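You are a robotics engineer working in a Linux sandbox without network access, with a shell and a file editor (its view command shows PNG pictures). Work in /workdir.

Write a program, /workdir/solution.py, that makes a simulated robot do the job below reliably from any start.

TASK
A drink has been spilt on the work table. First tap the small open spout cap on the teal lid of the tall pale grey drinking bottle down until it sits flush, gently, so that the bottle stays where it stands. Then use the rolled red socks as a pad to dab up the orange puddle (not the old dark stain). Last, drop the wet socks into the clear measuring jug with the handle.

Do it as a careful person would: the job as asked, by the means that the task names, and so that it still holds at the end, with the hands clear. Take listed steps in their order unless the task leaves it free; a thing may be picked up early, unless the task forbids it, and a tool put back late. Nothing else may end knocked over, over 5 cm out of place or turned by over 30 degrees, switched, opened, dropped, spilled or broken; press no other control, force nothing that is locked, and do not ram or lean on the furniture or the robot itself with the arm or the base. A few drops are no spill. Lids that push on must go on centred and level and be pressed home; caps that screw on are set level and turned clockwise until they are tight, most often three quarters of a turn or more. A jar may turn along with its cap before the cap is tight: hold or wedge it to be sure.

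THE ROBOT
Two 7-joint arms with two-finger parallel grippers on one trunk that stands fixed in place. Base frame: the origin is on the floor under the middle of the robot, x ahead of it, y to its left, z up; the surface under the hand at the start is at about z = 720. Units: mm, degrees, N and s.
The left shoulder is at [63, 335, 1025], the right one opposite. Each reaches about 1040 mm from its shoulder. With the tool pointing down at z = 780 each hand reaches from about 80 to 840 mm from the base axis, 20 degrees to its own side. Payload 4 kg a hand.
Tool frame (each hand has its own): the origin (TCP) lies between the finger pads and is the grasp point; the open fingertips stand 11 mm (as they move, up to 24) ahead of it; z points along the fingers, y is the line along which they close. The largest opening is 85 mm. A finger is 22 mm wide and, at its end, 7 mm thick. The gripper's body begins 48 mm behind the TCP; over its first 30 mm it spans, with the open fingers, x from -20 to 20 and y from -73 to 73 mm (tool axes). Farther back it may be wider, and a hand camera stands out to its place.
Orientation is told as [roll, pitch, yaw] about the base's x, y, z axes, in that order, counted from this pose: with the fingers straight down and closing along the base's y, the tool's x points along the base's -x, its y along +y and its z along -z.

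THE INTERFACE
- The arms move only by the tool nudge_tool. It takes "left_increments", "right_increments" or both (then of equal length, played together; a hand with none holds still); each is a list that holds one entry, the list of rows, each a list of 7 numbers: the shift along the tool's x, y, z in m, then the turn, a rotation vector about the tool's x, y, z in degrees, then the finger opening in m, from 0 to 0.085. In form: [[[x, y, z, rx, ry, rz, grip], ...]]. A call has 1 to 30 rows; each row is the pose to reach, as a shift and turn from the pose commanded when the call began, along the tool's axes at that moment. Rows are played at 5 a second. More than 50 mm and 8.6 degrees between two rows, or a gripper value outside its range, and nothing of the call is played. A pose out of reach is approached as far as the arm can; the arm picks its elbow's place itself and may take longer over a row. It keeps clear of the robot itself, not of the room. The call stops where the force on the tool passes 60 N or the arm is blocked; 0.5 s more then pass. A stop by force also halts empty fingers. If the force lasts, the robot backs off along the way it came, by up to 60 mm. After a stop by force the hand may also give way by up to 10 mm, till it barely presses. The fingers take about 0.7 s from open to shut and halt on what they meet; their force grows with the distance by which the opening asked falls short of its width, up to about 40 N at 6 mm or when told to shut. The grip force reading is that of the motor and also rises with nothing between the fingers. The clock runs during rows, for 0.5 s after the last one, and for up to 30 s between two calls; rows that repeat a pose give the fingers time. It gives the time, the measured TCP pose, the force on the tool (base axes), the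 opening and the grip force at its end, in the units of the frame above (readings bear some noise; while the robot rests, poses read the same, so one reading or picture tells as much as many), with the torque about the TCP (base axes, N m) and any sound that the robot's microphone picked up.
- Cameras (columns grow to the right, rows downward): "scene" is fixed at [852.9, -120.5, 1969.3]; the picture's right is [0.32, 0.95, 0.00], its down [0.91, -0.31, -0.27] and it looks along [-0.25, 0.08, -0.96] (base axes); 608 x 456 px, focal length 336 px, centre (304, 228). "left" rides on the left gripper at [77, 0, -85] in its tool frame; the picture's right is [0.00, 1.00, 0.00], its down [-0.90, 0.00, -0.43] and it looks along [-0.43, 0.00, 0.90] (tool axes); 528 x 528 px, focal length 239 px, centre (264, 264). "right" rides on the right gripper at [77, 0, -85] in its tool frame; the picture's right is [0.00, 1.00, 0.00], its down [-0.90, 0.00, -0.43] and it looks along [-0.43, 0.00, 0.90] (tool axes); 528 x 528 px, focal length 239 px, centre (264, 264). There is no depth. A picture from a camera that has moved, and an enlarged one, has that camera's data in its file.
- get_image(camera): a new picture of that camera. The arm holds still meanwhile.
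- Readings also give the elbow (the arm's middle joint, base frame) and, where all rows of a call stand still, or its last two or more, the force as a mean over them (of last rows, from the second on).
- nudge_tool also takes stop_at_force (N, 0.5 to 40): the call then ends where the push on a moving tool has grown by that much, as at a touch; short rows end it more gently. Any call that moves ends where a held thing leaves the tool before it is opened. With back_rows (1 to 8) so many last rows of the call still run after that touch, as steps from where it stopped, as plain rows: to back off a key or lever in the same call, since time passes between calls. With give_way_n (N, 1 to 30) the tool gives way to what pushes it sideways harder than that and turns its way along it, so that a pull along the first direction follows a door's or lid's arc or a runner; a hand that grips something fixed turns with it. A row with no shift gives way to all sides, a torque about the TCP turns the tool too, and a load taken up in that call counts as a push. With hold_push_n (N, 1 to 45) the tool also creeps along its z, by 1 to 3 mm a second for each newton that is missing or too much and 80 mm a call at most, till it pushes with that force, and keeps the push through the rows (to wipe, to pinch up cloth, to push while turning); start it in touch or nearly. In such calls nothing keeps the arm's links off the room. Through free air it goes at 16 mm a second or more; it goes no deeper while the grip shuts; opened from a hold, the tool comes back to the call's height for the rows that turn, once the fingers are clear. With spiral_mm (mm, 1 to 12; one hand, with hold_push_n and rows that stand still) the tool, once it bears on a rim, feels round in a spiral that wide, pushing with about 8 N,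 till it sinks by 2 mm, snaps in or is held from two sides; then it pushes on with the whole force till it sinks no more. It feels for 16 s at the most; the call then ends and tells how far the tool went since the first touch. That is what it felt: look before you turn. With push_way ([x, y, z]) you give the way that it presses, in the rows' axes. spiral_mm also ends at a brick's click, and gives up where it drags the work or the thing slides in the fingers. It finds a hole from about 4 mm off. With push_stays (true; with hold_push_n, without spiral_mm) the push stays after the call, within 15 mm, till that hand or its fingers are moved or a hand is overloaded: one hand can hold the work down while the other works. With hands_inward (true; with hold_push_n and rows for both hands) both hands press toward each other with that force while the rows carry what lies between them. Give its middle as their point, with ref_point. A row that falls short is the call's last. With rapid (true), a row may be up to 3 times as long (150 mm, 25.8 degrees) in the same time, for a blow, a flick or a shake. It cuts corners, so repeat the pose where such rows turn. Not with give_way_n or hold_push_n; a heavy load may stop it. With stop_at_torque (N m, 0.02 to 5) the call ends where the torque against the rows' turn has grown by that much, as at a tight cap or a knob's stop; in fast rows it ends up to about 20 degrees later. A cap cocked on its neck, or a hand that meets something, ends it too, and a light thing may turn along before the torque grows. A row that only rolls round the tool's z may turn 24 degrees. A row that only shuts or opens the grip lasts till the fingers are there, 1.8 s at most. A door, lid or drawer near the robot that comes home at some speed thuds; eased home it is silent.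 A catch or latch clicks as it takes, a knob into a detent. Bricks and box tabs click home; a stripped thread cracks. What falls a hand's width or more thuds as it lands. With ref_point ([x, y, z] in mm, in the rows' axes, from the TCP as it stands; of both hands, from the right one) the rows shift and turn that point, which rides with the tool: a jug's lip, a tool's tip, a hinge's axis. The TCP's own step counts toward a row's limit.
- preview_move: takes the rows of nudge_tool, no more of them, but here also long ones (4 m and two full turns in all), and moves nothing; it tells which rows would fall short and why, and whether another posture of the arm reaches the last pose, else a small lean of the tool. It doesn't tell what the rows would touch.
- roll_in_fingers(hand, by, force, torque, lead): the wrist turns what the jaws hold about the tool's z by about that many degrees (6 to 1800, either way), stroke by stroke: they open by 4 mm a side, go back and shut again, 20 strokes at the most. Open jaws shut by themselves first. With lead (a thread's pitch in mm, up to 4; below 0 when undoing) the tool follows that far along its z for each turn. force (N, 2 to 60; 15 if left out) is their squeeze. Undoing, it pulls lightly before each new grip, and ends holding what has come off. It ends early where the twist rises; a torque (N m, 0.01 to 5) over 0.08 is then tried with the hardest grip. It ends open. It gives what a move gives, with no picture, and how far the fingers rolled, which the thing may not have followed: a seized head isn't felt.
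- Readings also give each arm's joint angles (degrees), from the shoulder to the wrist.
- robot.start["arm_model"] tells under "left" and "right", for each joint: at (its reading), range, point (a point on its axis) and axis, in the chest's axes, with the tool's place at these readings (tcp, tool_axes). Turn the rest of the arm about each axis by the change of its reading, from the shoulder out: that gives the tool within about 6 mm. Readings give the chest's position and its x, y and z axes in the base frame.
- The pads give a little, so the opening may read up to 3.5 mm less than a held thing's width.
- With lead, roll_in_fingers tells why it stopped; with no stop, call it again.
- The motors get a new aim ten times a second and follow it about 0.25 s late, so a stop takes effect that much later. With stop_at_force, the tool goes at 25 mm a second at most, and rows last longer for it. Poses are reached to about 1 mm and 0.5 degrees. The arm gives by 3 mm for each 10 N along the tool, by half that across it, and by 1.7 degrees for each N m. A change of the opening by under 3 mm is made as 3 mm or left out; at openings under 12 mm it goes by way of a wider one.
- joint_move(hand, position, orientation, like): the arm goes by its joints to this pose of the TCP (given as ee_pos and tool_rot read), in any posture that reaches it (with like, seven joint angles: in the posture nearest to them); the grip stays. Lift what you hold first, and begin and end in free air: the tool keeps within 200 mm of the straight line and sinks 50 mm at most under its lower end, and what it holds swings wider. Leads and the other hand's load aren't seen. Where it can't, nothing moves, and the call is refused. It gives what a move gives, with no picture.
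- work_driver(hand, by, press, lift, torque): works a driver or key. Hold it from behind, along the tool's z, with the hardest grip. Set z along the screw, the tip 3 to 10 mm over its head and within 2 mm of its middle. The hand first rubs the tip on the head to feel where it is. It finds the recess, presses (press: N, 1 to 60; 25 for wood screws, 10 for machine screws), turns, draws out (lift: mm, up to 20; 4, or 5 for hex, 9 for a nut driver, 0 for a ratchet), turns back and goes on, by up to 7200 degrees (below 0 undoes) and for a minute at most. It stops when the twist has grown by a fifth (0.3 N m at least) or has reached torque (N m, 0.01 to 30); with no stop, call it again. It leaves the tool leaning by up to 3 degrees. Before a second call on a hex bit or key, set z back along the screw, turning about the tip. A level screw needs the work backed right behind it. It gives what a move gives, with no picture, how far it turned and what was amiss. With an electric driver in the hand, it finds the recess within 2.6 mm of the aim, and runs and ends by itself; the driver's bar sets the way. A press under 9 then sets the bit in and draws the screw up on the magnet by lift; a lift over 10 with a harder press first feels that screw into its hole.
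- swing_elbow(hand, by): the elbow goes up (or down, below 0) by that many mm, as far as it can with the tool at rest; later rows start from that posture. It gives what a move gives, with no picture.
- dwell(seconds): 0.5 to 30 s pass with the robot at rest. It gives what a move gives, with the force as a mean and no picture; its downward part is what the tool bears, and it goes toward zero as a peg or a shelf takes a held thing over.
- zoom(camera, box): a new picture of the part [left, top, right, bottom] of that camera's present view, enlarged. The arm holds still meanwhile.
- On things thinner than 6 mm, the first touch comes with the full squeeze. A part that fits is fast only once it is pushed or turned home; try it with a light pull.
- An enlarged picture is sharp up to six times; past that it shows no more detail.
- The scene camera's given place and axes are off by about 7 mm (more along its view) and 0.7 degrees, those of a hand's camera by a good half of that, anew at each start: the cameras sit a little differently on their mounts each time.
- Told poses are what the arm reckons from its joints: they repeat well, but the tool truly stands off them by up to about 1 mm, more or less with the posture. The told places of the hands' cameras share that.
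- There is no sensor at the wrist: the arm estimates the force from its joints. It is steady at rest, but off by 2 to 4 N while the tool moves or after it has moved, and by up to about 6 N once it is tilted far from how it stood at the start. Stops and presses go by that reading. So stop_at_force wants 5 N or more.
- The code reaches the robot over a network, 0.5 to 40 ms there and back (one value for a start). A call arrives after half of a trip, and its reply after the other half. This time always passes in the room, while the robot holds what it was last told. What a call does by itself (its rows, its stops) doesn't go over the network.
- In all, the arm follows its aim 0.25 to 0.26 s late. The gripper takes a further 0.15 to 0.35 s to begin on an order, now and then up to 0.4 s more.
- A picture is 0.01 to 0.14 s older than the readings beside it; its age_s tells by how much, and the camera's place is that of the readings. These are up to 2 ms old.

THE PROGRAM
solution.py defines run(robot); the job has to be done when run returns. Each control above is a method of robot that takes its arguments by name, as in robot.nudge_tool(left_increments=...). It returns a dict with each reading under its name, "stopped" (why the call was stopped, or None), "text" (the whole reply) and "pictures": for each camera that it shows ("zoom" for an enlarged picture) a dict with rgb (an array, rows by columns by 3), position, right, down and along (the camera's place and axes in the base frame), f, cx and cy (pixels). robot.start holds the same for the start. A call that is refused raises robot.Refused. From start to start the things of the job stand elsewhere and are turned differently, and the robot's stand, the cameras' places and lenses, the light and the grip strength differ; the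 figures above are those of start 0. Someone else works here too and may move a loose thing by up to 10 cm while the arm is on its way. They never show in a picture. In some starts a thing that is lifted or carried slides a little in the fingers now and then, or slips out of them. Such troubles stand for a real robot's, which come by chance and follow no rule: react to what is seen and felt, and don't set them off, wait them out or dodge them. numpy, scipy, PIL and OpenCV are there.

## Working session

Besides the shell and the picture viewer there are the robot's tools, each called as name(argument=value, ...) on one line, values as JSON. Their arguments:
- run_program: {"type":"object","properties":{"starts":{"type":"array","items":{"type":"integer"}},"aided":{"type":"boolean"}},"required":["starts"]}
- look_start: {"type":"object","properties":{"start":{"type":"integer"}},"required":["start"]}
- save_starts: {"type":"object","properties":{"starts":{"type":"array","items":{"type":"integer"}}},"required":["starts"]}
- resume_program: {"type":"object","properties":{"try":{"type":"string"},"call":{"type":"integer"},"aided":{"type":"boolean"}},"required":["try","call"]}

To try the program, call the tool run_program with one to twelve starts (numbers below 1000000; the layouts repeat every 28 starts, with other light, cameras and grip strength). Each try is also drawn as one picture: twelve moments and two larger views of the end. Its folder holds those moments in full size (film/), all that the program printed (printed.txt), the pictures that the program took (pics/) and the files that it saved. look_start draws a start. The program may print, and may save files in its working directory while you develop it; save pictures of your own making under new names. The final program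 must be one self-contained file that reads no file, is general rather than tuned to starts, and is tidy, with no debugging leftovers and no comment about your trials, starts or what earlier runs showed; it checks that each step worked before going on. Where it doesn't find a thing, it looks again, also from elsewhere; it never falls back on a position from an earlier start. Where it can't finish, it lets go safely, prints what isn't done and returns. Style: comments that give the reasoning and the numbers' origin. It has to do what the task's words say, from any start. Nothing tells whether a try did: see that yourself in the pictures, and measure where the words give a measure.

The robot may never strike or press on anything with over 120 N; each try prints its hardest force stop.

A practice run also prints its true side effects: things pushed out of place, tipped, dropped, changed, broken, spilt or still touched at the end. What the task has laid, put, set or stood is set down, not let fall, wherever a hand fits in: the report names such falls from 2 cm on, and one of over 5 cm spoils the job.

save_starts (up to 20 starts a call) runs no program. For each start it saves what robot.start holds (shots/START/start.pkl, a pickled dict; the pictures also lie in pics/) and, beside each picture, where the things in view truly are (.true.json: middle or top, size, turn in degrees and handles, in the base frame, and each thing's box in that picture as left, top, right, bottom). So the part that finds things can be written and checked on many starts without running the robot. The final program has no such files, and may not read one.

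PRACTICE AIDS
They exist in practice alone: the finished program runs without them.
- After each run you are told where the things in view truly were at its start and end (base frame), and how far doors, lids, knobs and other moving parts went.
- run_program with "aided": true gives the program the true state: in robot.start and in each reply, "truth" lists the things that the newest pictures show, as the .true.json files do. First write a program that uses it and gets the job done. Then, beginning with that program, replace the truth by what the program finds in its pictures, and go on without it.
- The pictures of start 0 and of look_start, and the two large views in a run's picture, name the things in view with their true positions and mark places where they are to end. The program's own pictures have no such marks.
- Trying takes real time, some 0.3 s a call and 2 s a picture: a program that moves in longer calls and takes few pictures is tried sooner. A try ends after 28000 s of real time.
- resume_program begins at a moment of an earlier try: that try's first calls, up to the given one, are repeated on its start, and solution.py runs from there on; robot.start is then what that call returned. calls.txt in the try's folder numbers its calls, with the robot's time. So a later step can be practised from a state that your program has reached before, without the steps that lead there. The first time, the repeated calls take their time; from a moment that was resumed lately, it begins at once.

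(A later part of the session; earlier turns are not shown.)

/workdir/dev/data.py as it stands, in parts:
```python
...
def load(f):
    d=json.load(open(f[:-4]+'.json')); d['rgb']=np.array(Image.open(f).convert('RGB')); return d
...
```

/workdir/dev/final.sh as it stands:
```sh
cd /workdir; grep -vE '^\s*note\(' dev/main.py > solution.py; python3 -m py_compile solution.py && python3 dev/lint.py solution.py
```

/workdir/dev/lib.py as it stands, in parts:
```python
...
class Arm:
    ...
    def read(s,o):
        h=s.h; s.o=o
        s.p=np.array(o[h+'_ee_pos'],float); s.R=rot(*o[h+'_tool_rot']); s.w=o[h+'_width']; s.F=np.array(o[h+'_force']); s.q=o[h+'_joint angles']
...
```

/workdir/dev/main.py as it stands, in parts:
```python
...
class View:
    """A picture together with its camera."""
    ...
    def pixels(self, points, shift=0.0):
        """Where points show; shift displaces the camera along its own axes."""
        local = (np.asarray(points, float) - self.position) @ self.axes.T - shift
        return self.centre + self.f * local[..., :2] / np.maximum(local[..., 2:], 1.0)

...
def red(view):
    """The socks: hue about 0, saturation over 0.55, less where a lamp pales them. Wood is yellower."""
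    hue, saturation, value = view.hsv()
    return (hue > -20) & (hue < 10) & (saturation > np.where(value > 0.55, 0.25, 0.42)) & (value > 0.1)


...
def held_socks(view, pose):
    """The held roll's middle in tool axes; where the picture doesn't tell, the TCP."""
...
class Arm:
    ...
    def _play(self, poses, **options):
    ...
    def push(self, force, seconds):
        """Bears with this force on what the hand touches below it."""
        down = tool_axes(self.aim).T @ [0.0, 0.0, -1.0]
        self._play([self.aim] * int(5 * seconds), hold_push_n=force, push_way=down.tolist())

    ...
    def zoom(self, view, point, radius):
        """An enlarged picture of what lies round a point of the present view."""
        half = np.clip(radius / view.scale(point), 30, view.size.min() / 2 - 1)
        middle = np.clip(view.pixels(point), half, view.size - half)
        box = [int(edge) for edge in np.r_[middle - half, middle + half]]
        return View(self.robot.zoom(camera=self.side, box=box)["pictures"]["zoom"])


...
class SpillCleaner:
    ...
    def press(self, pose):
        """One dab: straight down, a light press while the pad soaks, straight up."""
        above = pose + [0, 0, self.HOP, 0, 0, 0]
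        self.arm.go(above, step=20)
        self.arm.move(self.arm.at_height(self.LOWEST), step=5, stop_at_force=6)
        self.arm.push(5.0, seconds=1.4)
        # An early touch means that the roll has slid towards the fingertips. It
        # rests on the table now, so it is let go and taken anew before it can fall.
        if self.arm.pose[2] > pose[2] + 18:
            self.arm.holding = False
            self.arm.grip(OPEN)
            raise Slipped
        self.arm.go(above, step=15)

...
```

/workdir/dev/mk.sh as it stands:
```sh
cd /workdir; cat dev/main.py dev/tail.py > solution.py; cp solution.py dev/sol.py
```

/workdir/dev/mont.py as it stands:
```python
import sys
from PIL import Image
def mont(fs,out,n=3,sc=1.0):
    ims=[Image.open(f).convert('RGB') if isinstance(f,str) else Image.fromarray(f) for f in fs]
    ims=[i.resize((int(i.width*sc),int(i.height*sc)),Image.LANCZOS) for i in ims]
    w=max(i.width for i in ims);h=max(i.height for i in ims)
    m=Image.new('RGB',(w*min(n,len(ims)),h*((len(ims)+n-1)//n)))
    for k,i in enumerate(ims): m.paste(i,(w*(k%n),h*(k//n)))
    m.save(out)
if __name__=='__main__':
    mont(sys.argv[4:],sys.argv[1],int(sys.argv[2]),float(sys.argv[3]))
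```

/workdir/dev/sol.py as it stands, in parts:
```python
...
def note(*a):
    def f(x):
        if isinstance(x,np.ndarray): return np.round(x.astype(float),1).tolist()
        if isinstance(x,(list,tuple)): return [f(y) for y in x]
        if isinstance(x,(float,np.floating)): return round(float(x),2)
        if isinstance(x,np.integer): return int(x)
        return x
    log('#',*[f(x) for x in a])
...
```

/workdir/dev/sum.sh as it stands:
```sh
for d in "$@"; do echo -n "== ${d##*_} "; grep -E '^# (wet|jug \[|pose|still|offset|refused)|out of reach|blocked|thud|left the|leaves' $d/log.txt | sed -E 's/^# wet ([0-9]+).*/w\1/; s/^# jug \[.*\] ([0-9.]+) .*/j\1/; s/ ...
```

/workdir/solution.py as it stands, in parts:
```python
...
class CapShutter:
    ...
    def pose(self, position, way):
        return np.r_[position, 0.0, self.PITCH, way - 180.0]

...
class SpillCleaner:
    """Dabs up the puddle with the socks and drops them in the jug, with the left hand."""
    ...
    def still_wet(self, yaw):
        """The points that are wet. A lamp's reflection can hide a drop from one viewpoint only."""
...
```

```bash
cd /workdir && ls runs/022_start100 runs/022_start100/pics | tr '\n' ' '; echo; sed -n 1,6p runs/022_start100/calls.txt | cut -c1-250; tail -25 runs/022_start100/calls.txt | cut -c1-200; cat runs/022_start100/pics/$(ls runs/022_start100/pics | grep zoom.json | tail -1)
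```

```text
runs/022_start100: calls.txt film film.png pics printed.txt solution.py  runs/022_start100/pics: 000_left.json 000_left.png 000_right.json 000_right.png 000_scene.json 000_scene.png 005_scene.json 005_scene.png 007_right.json 007_right.png 008_zoom.json 008_zoom.png 011_right.json 011_right.png 012_zoom.json 012_zoom.png 014_right.json 014_right.png 015_zoom.json 015_zoom.png 017_right.json 017_right.png 018_zoom.json 018_zoom.png 025_right.json 025_right.png 026_zoom.json 026_zoom.png 028_right.json 028_right.png 029_zoom.json 029_zoom.png 033_left.json 033_left.png 034_scene.json 034_scene.png 036_left.json 036_left.png 037_left.json 037_left.png 040_left.json 040_left.png 042_left.json 042_left.png 049_left.json 049_left.png 050_zoom.json 050_zoom.png 087_left.json 087_left.png 088_zoom.json 088_zoom.png 090_left.json 090_left.png 091_zoom.json 091_zoom.png 094_left.json 094_left.png 097_left.json 097_left.png 101_left.json 101_left.png 
1 8.0 s joint_move
2 16.2 s joint_move
3 16.2 s get_image
4 21.0 s nudge_tool
5 21.0 s get_image
6 21.0 s zoom
60 96.2 s nudge_tool
61 97.3 s nudge_tool
62 98.4 s nudge_tool
63 100.8 s nudge_tool
64 102.7 s nudge_tool
65 103.8 s nudge_tool
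66 104.7 s nudge_tool
67 107.0 s nudge_tool
68 108.9 s nudge_tool
69 110.0 s nudge_tool
70 111.5 s nudge_tool
71 111.5 s get_image
72 111.6 s zoom
73 112.9 s nudge_tool
74 112.9 s get_image
75 112.9 s zoom
76 116.6 s nudge_tool
77 116.6 s get_image
78 118.0 s nudge_tool
79 122.1 s nudge_tool
80 122.1 s get_image
81 124.7 s nudge_tool
82 126.4 s nudge_tool
83 126.4 s get_image
84 128.6 s nudge_tool
{"position": [466.3, 120.4, 952.9], "right": [-0.5033, -0.8641, 0.001], "down": [-0.7804, 0.4549, 0.429], "along": [-0.3712, 0.2152, -0.9033], "f": 681.7, "cx": 269.7, "cy": 702.1, "age_s": 0.02}
```

```bash
cd /workdir && cat > dev/check.py <<'E'
# montage per run: shut cap, puddle before, the last two puddle views, the last hand picture
import sys,glob,json,os
from PIL import Image,ImageDraw
runs=sys.argv[2:]; S=150; per=2
W=Image.new('RGB',(per*(5*S+10),S*((len(runs)+per-1)//per)))
for i,r in enumerate(runs):
    Z=sorted(glob.glob(r+'/pics/*_zoom.png')); z=lambda f:json.load(open(f[:-4]+'.json'))['position'][2]
    cap=[f for f in Z if z(f)>1050]; pud=[f for f in Z if z(f)<=1050]
    F=[cap[-1],pud[0],pud[-2],pud[-1],sorted(glob.glob(r+'/pics/*_left.png'))[-1]]
    for j,f in enumerate(F): W.paste(Image.open(f).convert('RGB').resize((S,S),Image.LANCZOS),((i%per)*(5*S+10)+j*S,(i//per)*S))
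    ImageDraw.Draw(W).text(((i%per)*(5*S+10)+2,(i//per)*S+2),r.split('start')[-1]+' n=%d'%len(pud),fill='yellow')
W.save(sys.argv[1])
E
python3 dev/check.py pics/check022.png runs/022_*
```

```text
(no output)
```

View /workdir/pics/check022.png

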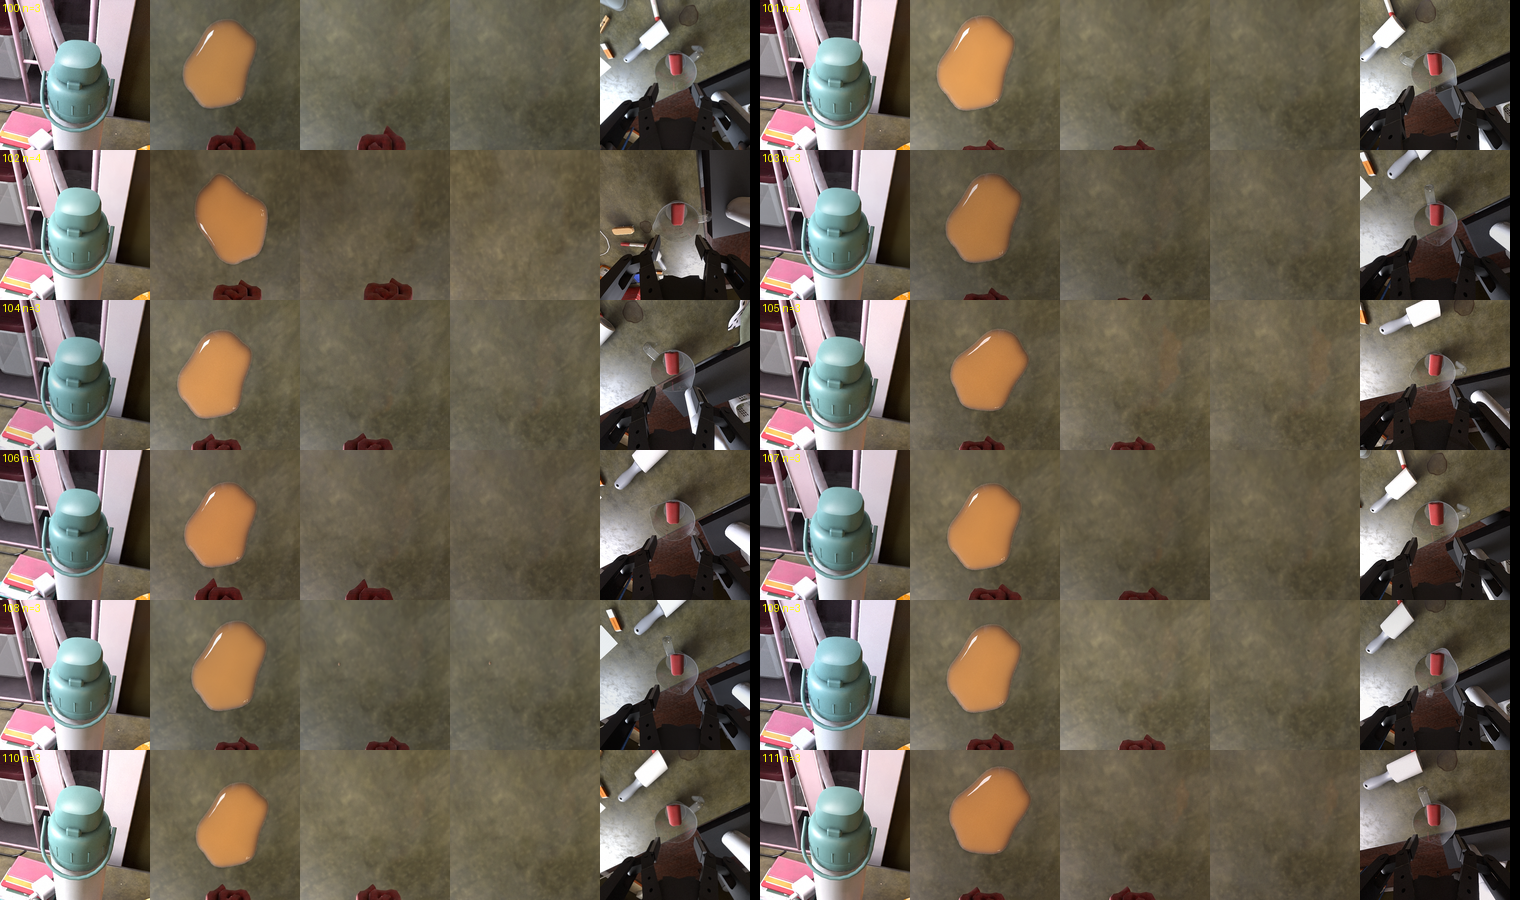

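```bash
cd /workdir && z(){ ls runs/022_start$1/pics/*_zoom.png | tail -$2 | head -1; }; python3 dev/mont.py pics/m.png 3 0.9 $(z 105 3) $(z 105 2) $(z 111 2) $(z 108 3) $(z 108 2) $(z 103 2)
```

```text
(no output)
```

View /workdir/pics/m.png

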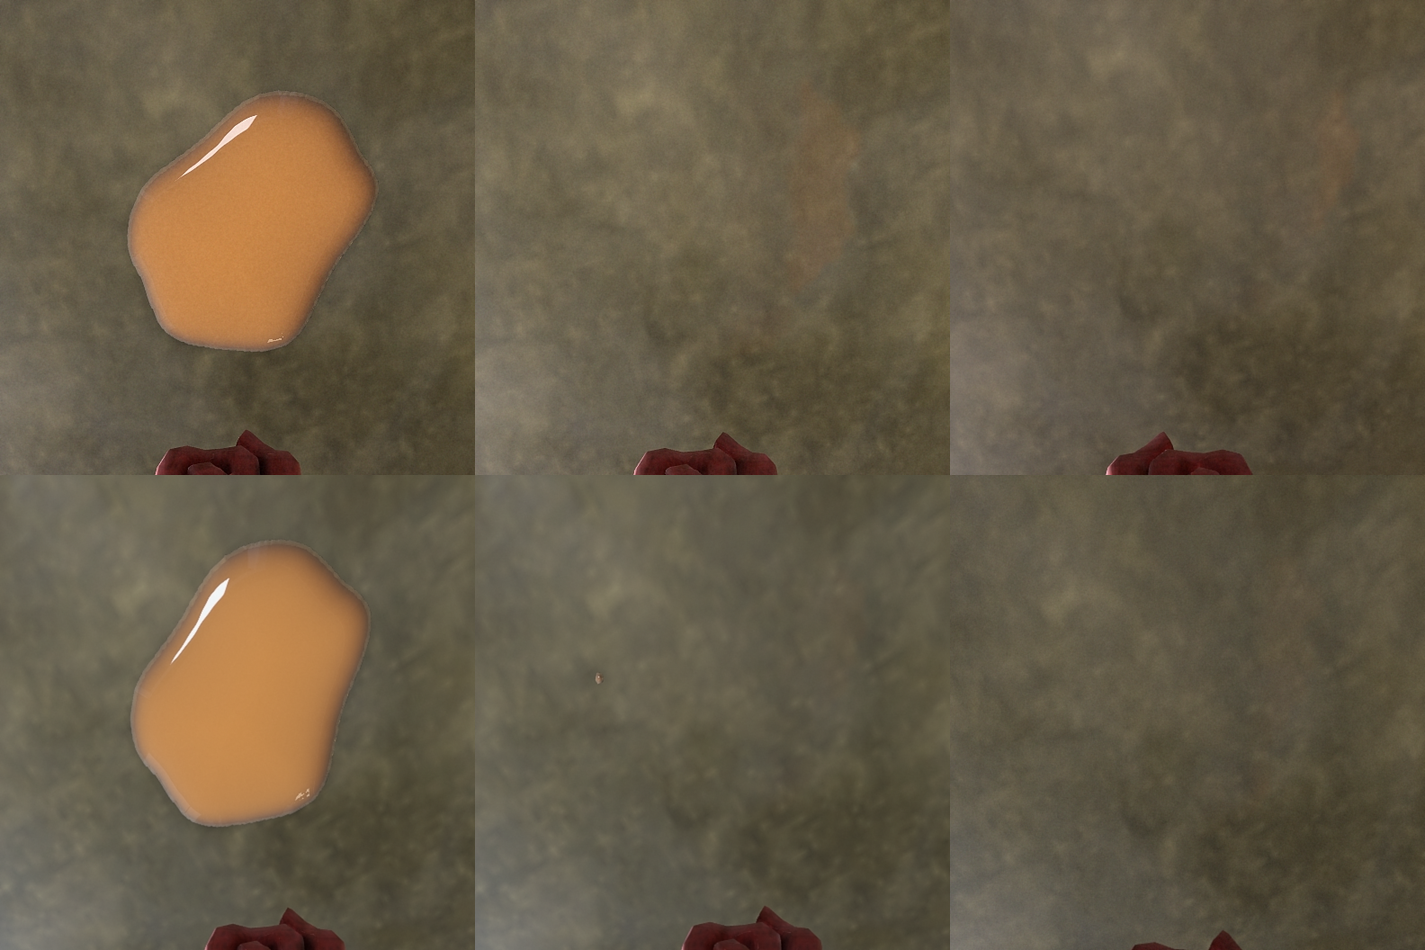

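```bash
cd /workdir && sh dev/mk.sh && cat >> solution.py <<'E'

_dab=SpillCleaner.dab; _press=SpillCleaner.press; P=[]
def press(self,pose):
    P.append(pose.copy()); _press(self,pose)
def dab(self):
    _dab(self); Q=list(P); note('spots',Q)
    for part in (Q[-2:],Q[-2:],Q):
        for p in part: _press(self,p)
        self.still_wet(Q[0][5])
    self.arm.robot.dwell(seconds=30); self.still_wet(Q[0][5])
SpillCleaner.dab=dab; SpillCleaner.press=press
E
```

```text
(no output)
```

run_program(starts=[105], aided=true)

```text
start 105: the program ran to its end; ended at 232 s after 149 calls; force stops 0; side effects: none; picture: runs/023_start105/film.png
truly, at the start (base frame, mm): spout cap middle [872.0, -140.0, 1012.0], turned to 80.0 degrees (shut 0.0, open 130.0); rolled socks middle [361.0, 222.0, 750.0], turned 46.0 degrees; measuring jug middle [307.0, 509.0, 792.0], turned -101.0 degrees
truly, at the end (base frame, mm): spout cap middle [910.0, -140.0, 991.0], turned to -0.0 degrees (shut 0.0, open 130.0); rolled socks middle [310.0, 523.0, 760.0], turned -11.0 degrees; measuring jug middle [307.0, 509.0, 792.0], turned -101.0 degrees; carry loop middle [876.0, -140.0, 933.0], turned to -0.0 degrees (shut 0.0, open 130.0); small scrubbing brush middle [580.0, 350.0, 737.0], turned -10.0 degrees; bottle lid middle [910.0, -140.0, 952.0], turned 90.0 degrees; floral skirt middle [570.0, -334.0, 723.0], its own corners [[282.0, -102.0, 721.0], [237.0, -309.0, 721.0], [947.0, -577.0, 721.0], [932.0, -244.0, 721.0]], 100% lying open; marker pen middle [590.0, 450.0, 729.0], turned -20.0 degrees; maroon skirt middle [406.0, -260.0, 724.0], its own corners [[179.0, -84.0, 685.0], [182.0, -236.0, 673.0], [755.0, -515.0, 726.0], [834.0, -301.0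, 726.0]], 100% lying open; jersey skirt middle [610.0, -271.0, 729.0], its own corners [[417.0, -19.0, 721.0], [589.0, -452.0, 727.0], [732.0, -426.0, 723.0], [828.0, -107.0, 721.0]], 100% lying open
truly, parts that move: spout cap turns from 0 (shut) to 130 (open) degrees: 80 at the start, -0 to 80 on the way, -0 at the end; carry loop turns from 0 (shut) to 130 (open) degrees: -0 at the start, -0 to -0 on the way, -0 at the end; house key turns from -50 (shut) to 50 (open) degrees: -0 at the start, -0 to -0 on the way, -0 at the end; door key turns from -50 (shut) to 50 (open) degrees: -0 at the start, -0 to -0 on the way, -0 at the end; leather key strap turns from -25 (shut) to 90 (open) degrees: -0.8 at the start, -0.8 to -0.8 on the way, -0.8 at the end; ink pad lid turns from 0 (shut) to 180 (open) degrees: 180 at the start, 180 to 180 on the way, 180 at the end; left temple turns from 0 (shut) to 90 (open) degrees: -0 at the start, -0 to -0 on the way, -0 at the end
Done: the cap is shut, the puddle is dabbed up and the socks are in the jug.
```

```bash
cd /workdir && sh dev/final.sh; grep -E '^# (spots|wet)' runs/023_start105/log.txt | cut -c1-500; Z=($(ls runs/023_start105/pics/*_zoom.png | tail -11)); python3 dev/mont.py pics/m.png 3 0.8 ${Z[0]} ${Z[1]} ${Z[3]} ${Z[5]} ${Z[7]} ${Z[9]}; grep -E 'hold_push|stop_at_force.: 6' runs/023_start105/log.txt | head -16 | cut -c1-100
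```

```text
undefined set()
longest 112 lines 1035 []
# wet 50312 [464.3, 123.4] [532.6, 202.4]
# wet 0 None None
# wet 0 None None
# spots [[501.5, 193.4, 756.7, 0.0, 0.0, 165.0], [518.3, 168.9, 756.7, 0.0, 0.0, 165.0], [485.1, 177.8, 756.7, 0.0, 0.0, 165.0], [514.3, 149.9, 756.7, 0.0, 0.0, 165.0], [480.3, 159.1, 756.7, 0.0, 0.0, 165.0], [496.1, 134.8, 756.7, 0.0, 0.0, 165.0]]
# wet 0 None None
# wet 0 None None
# wet 0 None None
# wet 0 None None
# wet 0 None None
# wet 0 None None
# wet 0 None None
# wet 0 None None
47 l 70.6 10 [501.6, 191.6, 762.8] [0.1, 0.1, 165.3] F [-0.6, -1.3, 2.2] w 41.6 q [3, 45, -21, 102, 
48 l 72.5 7 [503.1, 191.9, 762.7] [0.2, 0.0, 165.3] F [-0.8, -1.6, 4.0] w 41.6 q [3, 45, -21, 102, 2
51 l 76.8 10 [517.6, 168.6, 762.7] [0.1, -0.1, 164.8] F [0.3, -0.2, 3.5] w 41.6 q [5, 47, -21, 97, 2
52 l 78.8 7 [517.7, 168.5, 762.6] [0.1, -0.1, 164.8] F [0.6, -0.2, 5.2] w 41.6 q [5, 47, -21, 97, 24
55 l 83.1 10 [485.6, 178.6, 762.9] [0.1, -0.1, 164.8] F [-0.2, -1.3, 3.3] w 41.6 q [6, 44, -20, 104,
56 l 85.0 7 [485.3, 177.6, 762.6] [0.2, -0.1, 164.8] F [0.3, -1.2, 2.4] w 41.6 q [6, 44, -20, 104, 2
59 l 89.5 10 [514.3, 150.5, 762.8] [-0.4, 0.0, 165.2] F [0.5, -0.9, 3.0] w 41.6 q [9, 47, -19, 97, 2
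60 l 91.4 7 [514.4, 150.4, 762.7] [-0.4, 0.0, 165.2] F [0.8, -0.9, 4.5] w 41.6 q [9, 47, -19, 96, 22
63 l 95.7 10 [480.4, 159.4, 762.6] [0.1, 0.2, 164.8] F [0.5, -0.6, 3.3] w 41.6 q [9, 44, -18, 104, 2
64 l 97.6 7 [480.5, 159.4, 762.5] [0.1, 0.1, 164.7] F [0.8, -0.6, 5.3] w 41.6 q [9, 44, -18, 104, 22
67 l 101.8 10 [496.0, 135.2, 762.9] [0.1, 0.2, 165.2] F [1.4, -0.3, 2.9] w 41.6 q [12, 45, -18, 99, 
68 l 103.7 7 [496.1, 135.1, 762.7] [0.1, 0.1, 165.2] F [1.3, -0.1, 4.9] w 41.6 q [12, 46, -18, 99, 2
77 l 111.8 10 [480.5, 159.3, 762.6] [0.0, -0.1, 165.2] F [0.4, -1.4, 2.5] w 41.6 q [10, 44, -17, 104
78 l 113.7 7 [480.7, 159.2, 762.5] [0.0, 0.0, 165.2] F [0.4, -1.6, 4.7] w 41.6 q [10, 44, -17, 104, 
81 l 118.1 10 [496.1, 134.1, 762.6] [0.0, 0.0, 164.6] F [0.5, -1.7, 1.9] w 41.6 q [12, 45, -17, 99, 
82 l 120.0 7 [495.6, 134.3, 762.6] [0.0, 0.0, 164.7] F [0.8, -1.3, 4.5] w 41.6 q [12, 45, -17, 99, 2
```

View /workdir/pics/m.png

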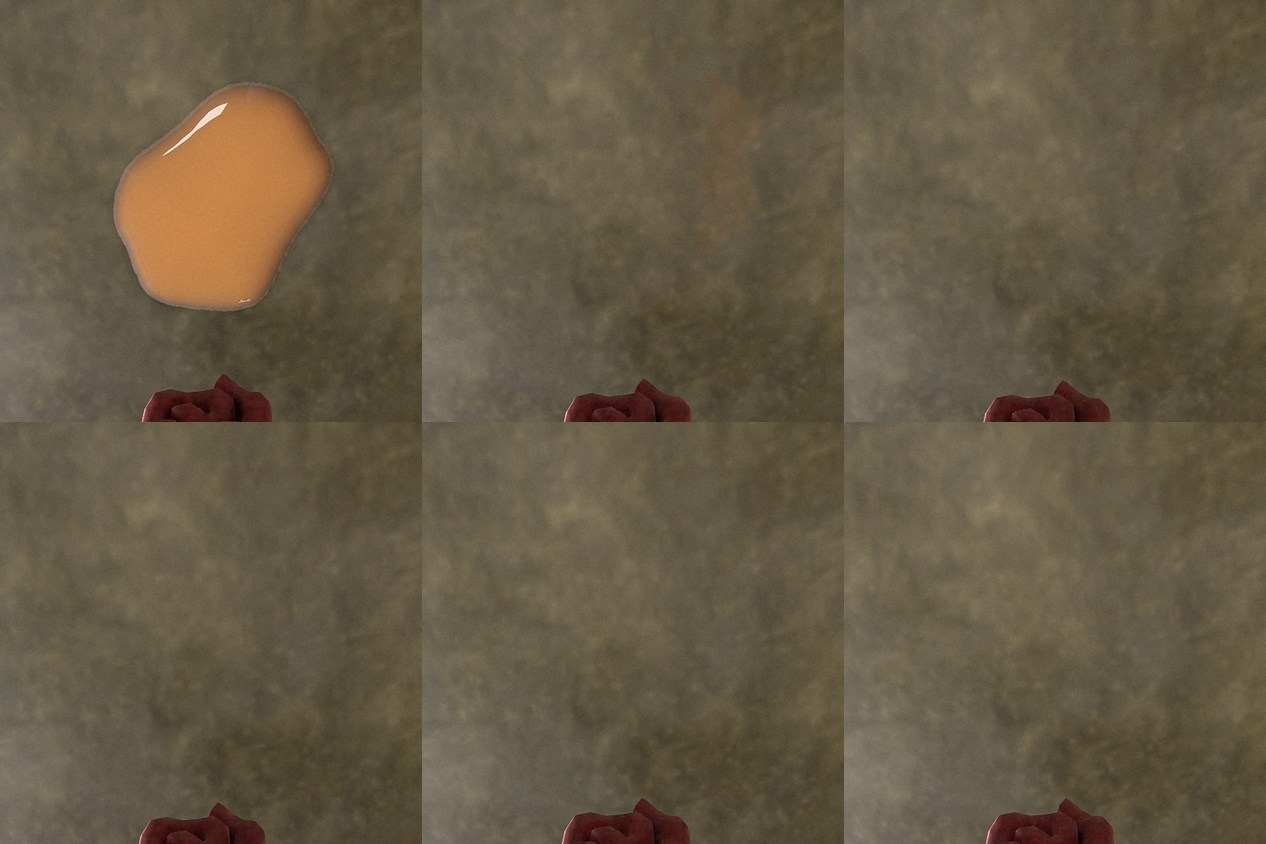

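```bash
cd /workdir && python3 - <<'E'
p='dev/main.py'; s=open(p).read()
def rep(a,b):
    global s
    assert s.count(a)==1,(s.count(a),a)
    s=s.replace(a,b)
rep('''        self.arm.push(5.0, seconds=1.4)
''','''        # The bulk soaks in within a second or two; the last thin film takes twice as long.
        self.arm.push(5.0, seconds=4)
''')
rep('''        self._play([self.aim] * int(5 * seconds), hold_push_n''','''        self._play([self.aim] * (5 * seconds), hold_push_n''')
open(p,'w').write(s)
E
sh dev/mk.sh
```

```text
(no output)
```

run_program(starts=[105,111,108,12], aided=true)

```text
start 105: the program ran to its end; ended at 141 s after 85 calls; force stops 0; side effects: none; picture: runs/024_start105/film.png
truly, at the start (base frame, mm): spout cap middle [872.0, -140.0, 1012.0], turned to 80.0 degrees (shut 0.0, open 130.0); rolled socks middle [361.0, 222.0, 750.0], turned 46.0 degrees; measuring jug middle [307.0, 509.0, 792.0], turned -101.0 degrees
truly, at the end (base frame, mm): spout cap middle [910.0, -140.0, 991.0], turned to -0.0 degrees (shut 0.0, open 130.0); rolled socks middle [310.0, 523.0, 756.0], turned -21.0 degrees; measuring jug middle [307.0, 509.0, 792.0], turned -101.0 degrees; carry loop middle [876.0, -140.0, 933.0], turned to -0.0 degrees (shut 0.0, open 130.0); small scrubbing brush middle [580.0, 350.0, 737.0], turned -10.0 degrees; bottle lid middle [910.0, -140.0, 952.0], turned 90.0 degrees; floral skirt middle [570.0, -334.0, 723.0], its own corners [[282.0, -102.0, 721.0], [237.0, -309.0, 721.0], [947.0, -577.0, 721.0], [932.0, -244.0, 721.0]], 100% lying open; maroon skirt middle [406.0, -260.0, 724.0], its own corners [[179.0, -84.0, 685.0], [182.0, -236.0, 673.0], [755.0, -515.0, 726.0], [834.0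, -301.0, 726.0]], 100% lying open; marker pen middle [590.0, 450.0, 729.0], turned -20.0 degrees; jersey skirt middle [610.0, -271.0, 729.0], its own corners [[417.0, -19.0, 721.0], [589.0, -452.0, 727.0], [732.0, -426.0, 723.0], [828.0, -107.0, 721.0]], 100% lying open
truly, parts that move: spout cap turns from 0 (shut) to 130 (open) degrees: 80 at the start, -0 to 80 on the way, -0 at the end; carry loop turns from 0 (shut) to 130 (open) degrees: -0 at the start, -0 to -0 on the way, -0 at the end; house key turns from -50 (shut) to 50 (open) degrees: -0 at the start, -0 to -0 on the way, -0 at the end; door key turns from -50 (shut) to 50 (open) degrees: -0 at the start, -0 to -0 on the way, -0 at the end; leather key strap turns from -25 (shut) to 90 (open) degrees: -0.8 at the start, -0.8 to -0.8 on the way, -0.8 at the end; ink pad lid turns from 0 (shut) to 180 (open) degrees: 180 at the start, 180 to 180 on the way, 180 at the end; left temple turns from 0 (shut) to 90 (open) degrees: -0 at the start, -0 to -0 on the way, -0 at the end
Done: the cap is shut, the puddle is dabbed up and the socks are in the jug.

start 111: the program ran to its end; ended at 153 s after 88 calls; force stops 0; side effects: none; picture: runs/024_start111/film.png
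truly, at the start (base frame, mm): spout cap middle [872.0, -140.0, 1012.0], turned to 80.0 degrees (shut 0.0, open 130.0); rolled socks middle [296.0, 235.0, 750.0], turned -159.0 degrees; measuring jug middle [330.0, 458.0, 792.0], turned 4.0 degrees
truly, at the end (base frame, mm): spout cap middle [911.0, -140.0, 991.0], turned to -0.0 degrees (shut 0.0, open 130.0); rolled socks middle [315.0, 457.0, 757.0], turned 172.0 degrees; measuring jug middle [330.0, 458.0, 792.0], turned 4.0 degrees; carry loop middle [876.0, -140.0, 933.0], turned to -0.0 degrees (shut 0.0, open 130.0); small scrubbing brush middle [580.0, 350.0, 737.0], turned -10.0 degrees; bottle lid middle [910.0, -140.0, 952.0], turned 90.0 degrees; floral skirt middle [571.0, -334.0, 723.0], its own corners [[282.0, -101.0, 721.0], [237.0, -309.0, 721.0], [947.0, -576.0, 721.0], [932.0, -244.0, 721.0]], 100% lying open; marker pen middle [590.0, 450.0, 729.0], turned -20.0 degrees; maroon skirt middle [406.0, -260.0, 724.0], its own corners [[179.0, -84.0, 685.0], [182.0, -236.0, 673.0], [755.0, -515.0, 726.0], [834.0, -301.0, 726.0]], 100% lying open; jersey skirt middle [610.0, -271.0, 729.0], its own corners [[417.0, -19.0, 721.0], [589.0, -452.0, 727.0], [732.0, -426.0, 723.0], [828.0, -107.0, 721.0]], 100% lying open
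truly, parts that move: spout cap turns from 0 (shut) to 130 (open) degrees: 80 at the start, -0 to 80 on the way, -0 at the end; carry loop turns from 0 (shut) to 130 (open) degrees: -0 at the start, -0 to -0 on the way, -0 at the end; house key turns from -50 (shut) to 50 (open) degrees: -0 at the start, -0 to -0 on the way, -0 at the end; door key turns from -50 (shut) to 50 (open) degrees: -0 at the start, -0 to -0 on the way, -0 at the end; leather key strap turns from -25 (shut) to 90 (open) degrees: -0.8 at the start, -0.8 to -0.8 on the way, -0.8 at the end; left temple turns from 0 (shut) to 90 (open) degrees: -0 at the start, -0 to -0 on the way, -0 at the end
Done: the cap is shut, the puddle is dabbed up and the socks are in the jug.

start 108: the program ran to its end; ended at 151 s after 86 calls; force stops 0; side effects: none; picture: runs/024_start108/film.png
truly, at the start (base frame, mm): spout cap middle [922.0, -190.0, 1012.0], turned to 80.0 degrees (shut 0.0, open 130.0); rolled socks middle [434.0, 98.0, 750.0], turned -74.0 degrees; measuring jug middle [369.0, 556.0, 792.0], turned -13.0 degrees
truly, at the end (base frame, mm): spout cap middle [960.0, -190.0, 991.0], turned to -0.0 degrees (shut 0.0, open 130.0); rolled socks middle [355.0, 559.0, 755.0], turned -26.0 degrees; measuring jug middle [369.0, 555.0, 792.0], turned -13.0 degrees; small scrubbing brush middle [630.0, 300.0, 737.0], turned -10.0 degrees; carry loop middle [926.0, -190.0, 933.0], turned to -0.0 degrees (shut 0.0, open 130.0); lint roller middle [535.0, 520.0, 746.0], turned -86.0 degrees; maroon skirt middle [456.0, -310.0, 724.0], its own corners [[229.0, -134.0, 685.0], [232.0, -286.0, 673.0], [805.0, -565.0, 726.0], [884.0, -351.0, 726.0]], 100% lying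 open; bottle lid middle [960.0, -190.0, 952.0], turned 90.0 degrees; jersey skirt middle [660.0, -321.0, 729.0], its own corners [[467.0, -69.0, 721.0], [639.0, -502.0, 727.0], [782.0, -476.0, 723.0], [878.0, -157.0, 721.0]], 100% lying open; marker pen middle [640.0, 400.0, 729.0], turned -20.0 degrees; floral skirt middle [620.0, -384.0, 723.0], its own corners [[332.0, -152.0, 721.0], [287.0, -359.0, 721.0], [997.0, -627.0, 721.0], [982.0, -294.0, 721.0]], 100% lying open
truly, parts that move: spout cap turns from 0 (shut) to 130 (open) degrees: 80 at the start, -0 to 80 on the way, -0 at the end; carry loop turns from 0 (shut) to 130 (open) degrees: -0 at the start, -0 to -0 on the way, -0 at the end; house key turns from -50 (shut) to 50 (open) degrees: -0 at the start, -0 to -0 on the way, -0 at the end; door key turns from -50 (shut) to 50 (open) degrees: -0 at the start, -0 to -0 on the way, -0 at the end; leather key strap turns from -25 (shut) to 90 (open) degrees: -0.8 at the start, -0.8 to -0.8 on the way, -0.8 at the end; left temple turns from 0 (shut) to 90 (open) degrees: -0 at the start, -0 to -0 on the way, -0 at the end
Done: the cap is shut, the puddle is dabbed up and the socks are in the jug.

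start 12: the program ran to its end; ended at 135 s after 80 calls; force stops 0; side effects: none; picture: runs/024_start12/film.png
truly, at the start (base frame, mm): spout cap middle [872.0, -190.0, 1012.0], turned to 80.0 degrees (shut 0.0, open 130.0); rolled socks middle [279.0, 187.0, 750.0], turned -18.0 degrees; measuring jug middle [326.0, 323.0, 792.0], turned 170.0 degrees
truly, at the end (base frame, mm): spout cap middle [910.0, -190.0, 991.0], turned to -0.0 degrees (shut 0.0, open 130.0); rolled socks middle [341.0, 322.0, 756.0], turned -12.0 degrees; measuring jug middle [326.0, 323.0, 792.0], turned 170.0 degrees; carry loop middle [876.0, -190.0, 933.0], turned to -0.0 degrees (shut 0.0, open 130.0); bottle lid middle [910.0, -190.0, 952.0], turned 90.0 degrees; small scrubbing brush middle [580.0, 300.0, 737.0], turned -10.0 degrees; marker pen middle [590.0, 400.0, 729.0], turned -20.0 degrees; lint roller middle [485.0, 520.0, 746.0], turned -86.0 degrees; jersey skirt middle [610.0, -321.0, 729.0], its own corners [[417.0, -69.0, 721.0], [589.0, -502.0, 727.0], [732.0, -476.0, 723.0], [828.0, -157.0, 721.0]], 100% lying open; floral skirt middle [570.0, -384.0, 723.0], its own corners [[282.0, -152.0, 721.0], [237.0, -359.0, 721.0], [947.0, -627.0, 721.0], [932.0, -294.0, 721.0]], 100% lying open; maroon skirt middle [406.0, -310.0, 724.0], its own corners [[179.0, -134.0, 685.0], [182.0, -286.0, 673.0], [755.0, -565.0, 726.0], [834.0, -351.0, 726.0]], 100% lying open
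truly, parts that move: spout cap turns from 0 (shut) to 130 (open) degrees: 80 at the start, -0 to 80 on the way, -0 at the end; carry loop turns from 0 (shut) to 130 (open) degrees: -0 at the start, -0 to -0 on the way, -0 at the end; house key turns from -50 (shut) to 50 (open) degrees: -0 at the start, -0 to -0 on the way, -0 at the end; door key turns from -50 (shut) to 50 (open) degrees: -0 at the start, -0 to -0 on the way, -0 at the end; leather key strap turns from -25 (shut) to 90 (open) degrees: -0.8 at the start, -0.8 to -0.8 on the way, -0.8 at the end; left temple turns from 0 (shut) to 90 (open) degrees: -0 at the start, -0 to -0 on the way, -0 at the end
Done: the cap is shut, the puddle is dabbed up and the socks are in the jug.
```

```bash
cd /workdir && sh dev/final.sh; sh dev/sum.sh runs/024_*; z(){ ls runs/024_start$1/pics/*_zoom.png | tail -$2 | head -1; }; python3 dev/mont.py pics/m.png 4 0.7 $(z 105 2) $(z 111 2) $(z 108 2) $(z 12 2); grep -E 'hold_push' runs/024_start111/log.txt | cut -c1-100
```

```text
undefined set()
longest 112 lines 1036 []
== start105 still [1,1.7,0.9] still [0,-1,-3] j0.52 j0.78 p[0,0.0,224]133 p[0,0.0,224]139 p[0,0.0,165]197 w50382 w0 w0 j0.54 j0.48 offset [0,-0]   heard: thud 
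 W 85 41 64 Fmax 12
== start108 still [0,0.6,-0] still [0,-2,-4] j0.85 p[0,0.0,104]361 p[0,0.0,104]355 p[0,0.0,150]292 w55872 w0 w0 j0.6 j0.43 offset [1,-1]   heard: thud 
 W 85 39 64 Fmax 9
== start111 still [2,0.3,0.8] still [1,-3,-2] j0.8 p[0,0.0,200]85 p[0,0.0,200]82 p[0,0.0,165]155 w56315 w0 w0 j0.61 j0.45 offset [-1,1.4] 
 W 85 43 64 Fmax 7
== start12 still [3,0.6,0.6] still [2,-2,-2] j0.8 p[-15,0.0,162]23 p[-15,0.0,161]25 p[-15,0.0,165]76 w53106 w0 w0 j0.63 j0.45 offset [-3,1.4] 
 W 85 38 64 Fmax 8
44 l 69.4 20 [508.3, 188.8, 761.1] [-0.3, 0.1, 165.2] F [-0.1, -0.2, 4.4] w 42.5 q [3, 46, -22, 101,
48 l 78.4 20 [522.4, 167.5, 760.9] [0.2, 0.0, 165.1] F [-0.5, -1.1, 5.1] w 42.8 q [5, 48, -22, 96, 2
52 l 87.3 20 [490.9, 176.3, 760.9] [0.1, 0.0, 165.2] F [0.5, -0.8, 3.2] w 42.5 q [5, 45, -21, 103, 2
56 l 96.5 20 [522.9, 150.1, 761.2] [-0.2, 0.0, 164.7] F [2.3, -0.4, 5.2] w 42.8 q [8, 48, -20, 95, 2
60 l 105.4 20 [487.5, 160.4, 761.2] [0.0, -0.1, 164.9] F [0.0, -1.0, 4.4] w 42.5 q [8, 45, -19, 103,
64 l 114.5 20 [518.6, 134.3, 761.0] [0.1, -0.1, 164.9] F [-0.3, 0.1, 3.7] w 42.8 q [10, 48, -19, 94,
68 l 123.5 20 [483.8, 144.4, 761.0] [0.1, 0.0, 165.4] F [-0.3, -0.6, 4.0] w 42.8 q [11, 45, -18, 102
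72 l 132.4 20 [504.2, 121.9, 760.9] [0.1, 0.0, 164.9] F [0.1, -1.0, 3.9] w 42.8 q [13, 47, -18, 96, 
```

View /workdir/pics/m.png

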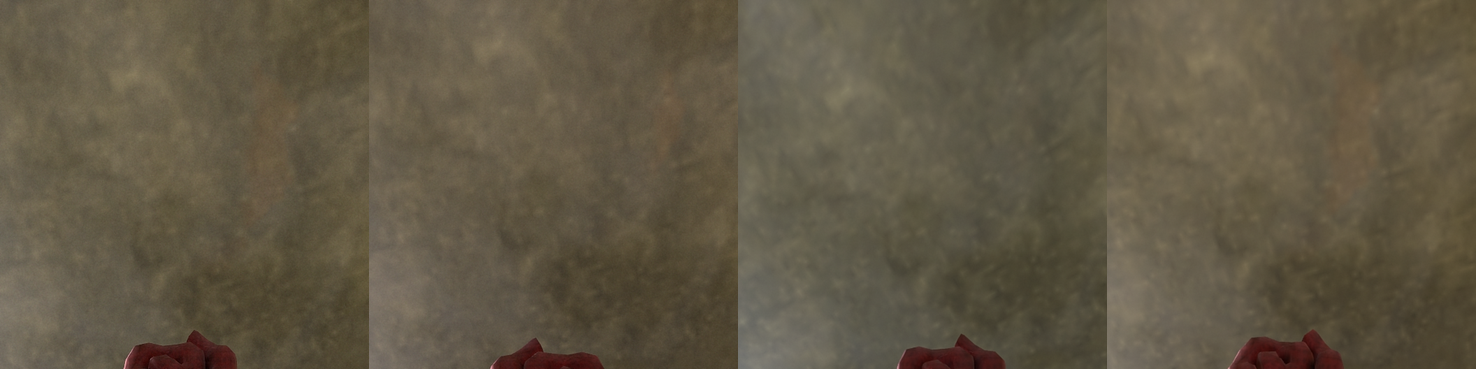

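```bash
cd /workdir && grep -nE 'zoom|get_image' runs/024_start12/calls.txt | tail -9; cat > solution.py <<'E'
def run(robot):
    for t in (0.5,5,10,30):
        robot.dwell(seconds=t)
        robot.zoom(camera='left',box=[160,30,370,240])
E
```

```text
40:40 62.2 s get_image
41:41 62.2 s zoom
67:67 119.3 s get_image
68:68 119.4 s zoom
70:70 120.8 s get_image
71:71 120.8 s zoom
73:73 123.8 s get_image
76:76 129.3 s get_image
79:79 133.4 s get_image
```

resume_program(try="runs/024_start12", call=68, aided=true)

```text
start 12: the program ran to its end; ended at 167 s after 8 calls; force stops 0; side effects: socks is still touched; picture: runs/025_start12/film.png
truly, at the start (base frame, mm): spout cap middle [872.0, -190.0, 1012.0], turned to 80.0 degrees (shut 0.0, open 130.0); rolled socks middle [279.0, 187.0, 750.0], turned -18.0 degrees; measuring jug middle [326.0, 323.0, 792.0], turned 170.0 degrees
truly, at the end (base frame, mm): spout cap middle [910.0, -190.0, 991.0], turned to -0.0 degrees (shut 0.0, open 130.0); rolled socks middle [407.0, 129.0, 808.0], turned -15.0 degrees; measuring jug middle [326.0, 323.0, 792.0], turned 170.0 degrees; small scrubbing brush middle [580.0, 300.0, 737.0], turned -10.0 degrees; marker pen middle [590.0, 400.0, 729.0], turned -20.0 degrees; free lead plug middle [720.0, 261.0, 723.0], turned 180.0 degrees; pocket skirt middle [388.0, -215.0, 726.0], its own corners [[176.0, 10.0, 690.0], [181.0, -243.0, 658.0], [749.0, -402.0, 730.0], [792.0, -183.0, 741.0]], 100% lying open; spotted skirt middle [456.0, -200.0, 727.0], its own corners [[257.0, 39.0, 721.0], [215.0, -227.0, 721.0], [680.0, -458.0, 729.0], [765.0, -247.0, 732.0]], 100% lying open; lint roller middle [485.0, 520.0, 746.0], turned -86.0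 degrees; carry loop middle [876.0, -190.0, 933.0], turned to -0.0 degrees (shut 0.0, open 130.0); bottle lid middle [910.0, -190.0, 952.0], turned 90.0 degrees; jersey skirt middle [610.0, -321.0, 729.0], its own corners [[417.0, -69.0, 721.0], [589.0, -502.0, 727.0], [732.0, -476.0, 723.0], [828.0, -157.0, 721.0]], 100% lying open; floral skirt middle [570.0, -384.0, 723.0], its own corners [[282.0, -152.0, 721.0], [237.0, -359.0, 721.0], [947.0, -627.0, 721.0], [932.0, -294.0, 721.0]], 100% lying open; maroon skirt middle [406.0, -310.0, 724.0], its own corners [[179.0, -134.0, 685.0], [182.0, -286.0, 673.0], [755.0, -565.0, 726.0], [834.0, -351.0, 726.0]], 100% lying open
truly, parts that move: spout cap turns from 0 (shut) to 130 (open) degrees: 80 at the start, -0 to 80 on the way, -0 at the end; carry loop turns from 0 (shut) to 130 (open) degrees: -0 at the start, -0 to -0 on the way, -0 at the end; house key turns from -50 (shut) to 50 (open) degrees: -0 at the start, -0 to -0 on the way, -0 at the end; door key turns from -50 (shut) to 50 (open) degrees: -0 at the start, -0 to -0 on the way, -0 at the end; leather key strap turns from -25 (shut) to 90 (open) degrees: -0.8 at the start, -0.8 to -0.8 on the way, -0.8 at the end; left temple turns from 0 (shut) to 90 (open) degrees: -0 at the start, -0 to -0 on the way, -0 at the end
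```

```bash
cd /workdir && sh dev/final.sh; python3 dev/mont.py pics/m.png 4 0.7 $(ls runs/025_start12/pics/*_zoom.png | tail -4)
```

```text
undefined set()
longest 112 lines 1036 []
```

View /workdir/pics/m.png

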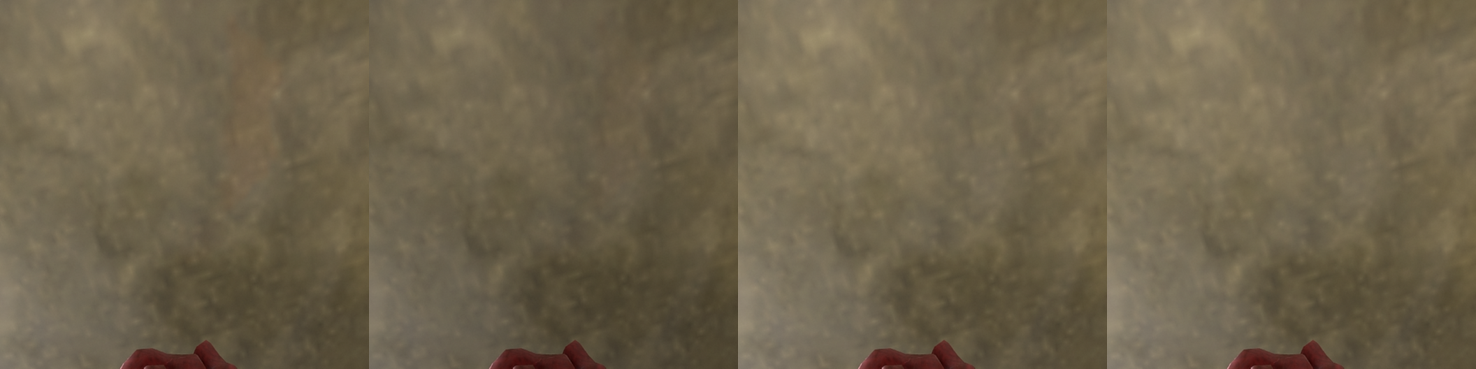

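```bash
cd /workdir && python3 - <<'E'
p='dev/main.py'; s=open(p).read()
def rep(a,b):
    global s
    assert s.count(a)==1,(s.count(a),a)
    s=s.replace(a,b)
rep('''        # The bulk soaks in within a second or two; the last thin film takes twice as long.
        self.arm.push(5.0, seconds=4)
''','''        self.arm.push(5.0, seconds=1.4)
''')
rep('''        self._play([self.aim] * (5 * seconds), hold_push_n''','''        self._play([self.aim] * int(5 * seconds), hold_push_n''')
open(p,'w').write(s)
E
sh dev/final.sh; diff solution.py runs/022_start100/solution.py && echo same
cat > dev/seq.py <<'E'
# what the left camera's pictures tell of an unlogged run: looks, and where the roll sat in the fingers
import sys,glob,json,os
runs=[os.path.abspath(r) for r in sys.argv[1:]]
from data import *
from scipy.spatial.transform import Rotation
from multiprocessing import Pool
sol.note=lambda *a:None
def one(r):
    out=[]
    for f in sorted(glob.glob(r+'/pics/*_left.png'))[1:]:
        v=sol.View(load(f)); C=np.array([[0,1,0],[-.9,0,-.43],[-.43,0,.9]]); C/=np.linalg.norm(C,axis=1,keepdims=True)
        A=v.axes.T@C; p=v.position-A@[77,0,-85]
        pose=np.r_[p,Rotation.from_matrix(A@np.diag([-1.,1,-1])).as_euler('xyz',degrees=True)]
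        m=sol.red(v); u=v.pixels(p+A[:,2]*10).astype(int); held=m[u[1]-12:u[1]+12,u[0]-12:u[0]+12].mean()>0.6 and m.sum()>7000
        z=os.path.exists('%s/pics/%03d_zoom.png'%(r,int(os.path.basename(f)[:3])+1))
        if held:
            h=sol.held_socks(v,pose); out.append('%s%d(%d,%d)'%('Z' if z else 'H',p[2]-720,h[0],h[2]))
        else: out.append('%s%d'%('z' if z else '',p[2]-720))
    return r.split('start')[-1]+' '+' '.join(out)
print('\n'.join(Pool(8).map(one,runs)))
E
cd dev; python3 seq.py ../runs/022_*
```

```text
undefined set()
longest 112 lines 1035 []
same
100 429 289 289 199 95 Z99(2,17) Z97(2,17) Z147(1,19) H227(0,20) H142(-1,21) 227
101 429 288 288 198 H97(-1,63) Z99(-3,5) Z98(-3,5) Z99(-3,4) Z148(-3,4) H228(-3,5) H143(-3,5) 229
102 429 289 289 199 H97(0,0) Z98(1,11) Z98(-1,12) Z96(0,13) Z147(1,12) H226(0,12) H142(0,12) 227
103 428 288 288 430 199 H96(-4,66) Z98(-5,11) Z96(-3,0) Z147(-4,1) H225(-3,-1) H141(-4,1) 227
104 429 290 290 199 H97(0,0) Z99(0,8) Z98(0,8) Z147(0,8) H226(0,8) H141(0,8) 226
105 429 289 289 430 289 289 430 200 H96(0,0) Z100(-3,18) Z98(-4,19) Z148(-4,17) H228(-4,19) H143(-4,18) 229
106 429 289 289 429 200 99 Z100(1,14) Z99(1,14) Z148(1,15) H229(0,14) H143(1,13) 229
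107 429 289 289 200 H99(0,0) Z100(-1,8) Z98(-1,7) Z148(-1,7) H228(-1,6) H142(-1,6) 227
108 430 291 291 429 199 H97(0,0) Z99(-2,15) Z97(-3,16) Z147(-2,16) H227(-3,15) H142(-3,16) 228
109 430 290 290 430 199 H99(0,0) Z98(-2,12) Z97(-2,13) Z147(-2,14) H226(-2,14) H142(-2,14) 227
110 429 289 289 289 429 199 H96(-3,71) Z98(-2,15) Z98(-2,14) Z148(-3,16) H227(-3,17) H142(-4,17) 227
111 429 290 290 200 H98(-4,69) Z99(-4,11) Z97(-4,12) Z147(-5,13) H227(-5,14) H142(-5,14) 228
```

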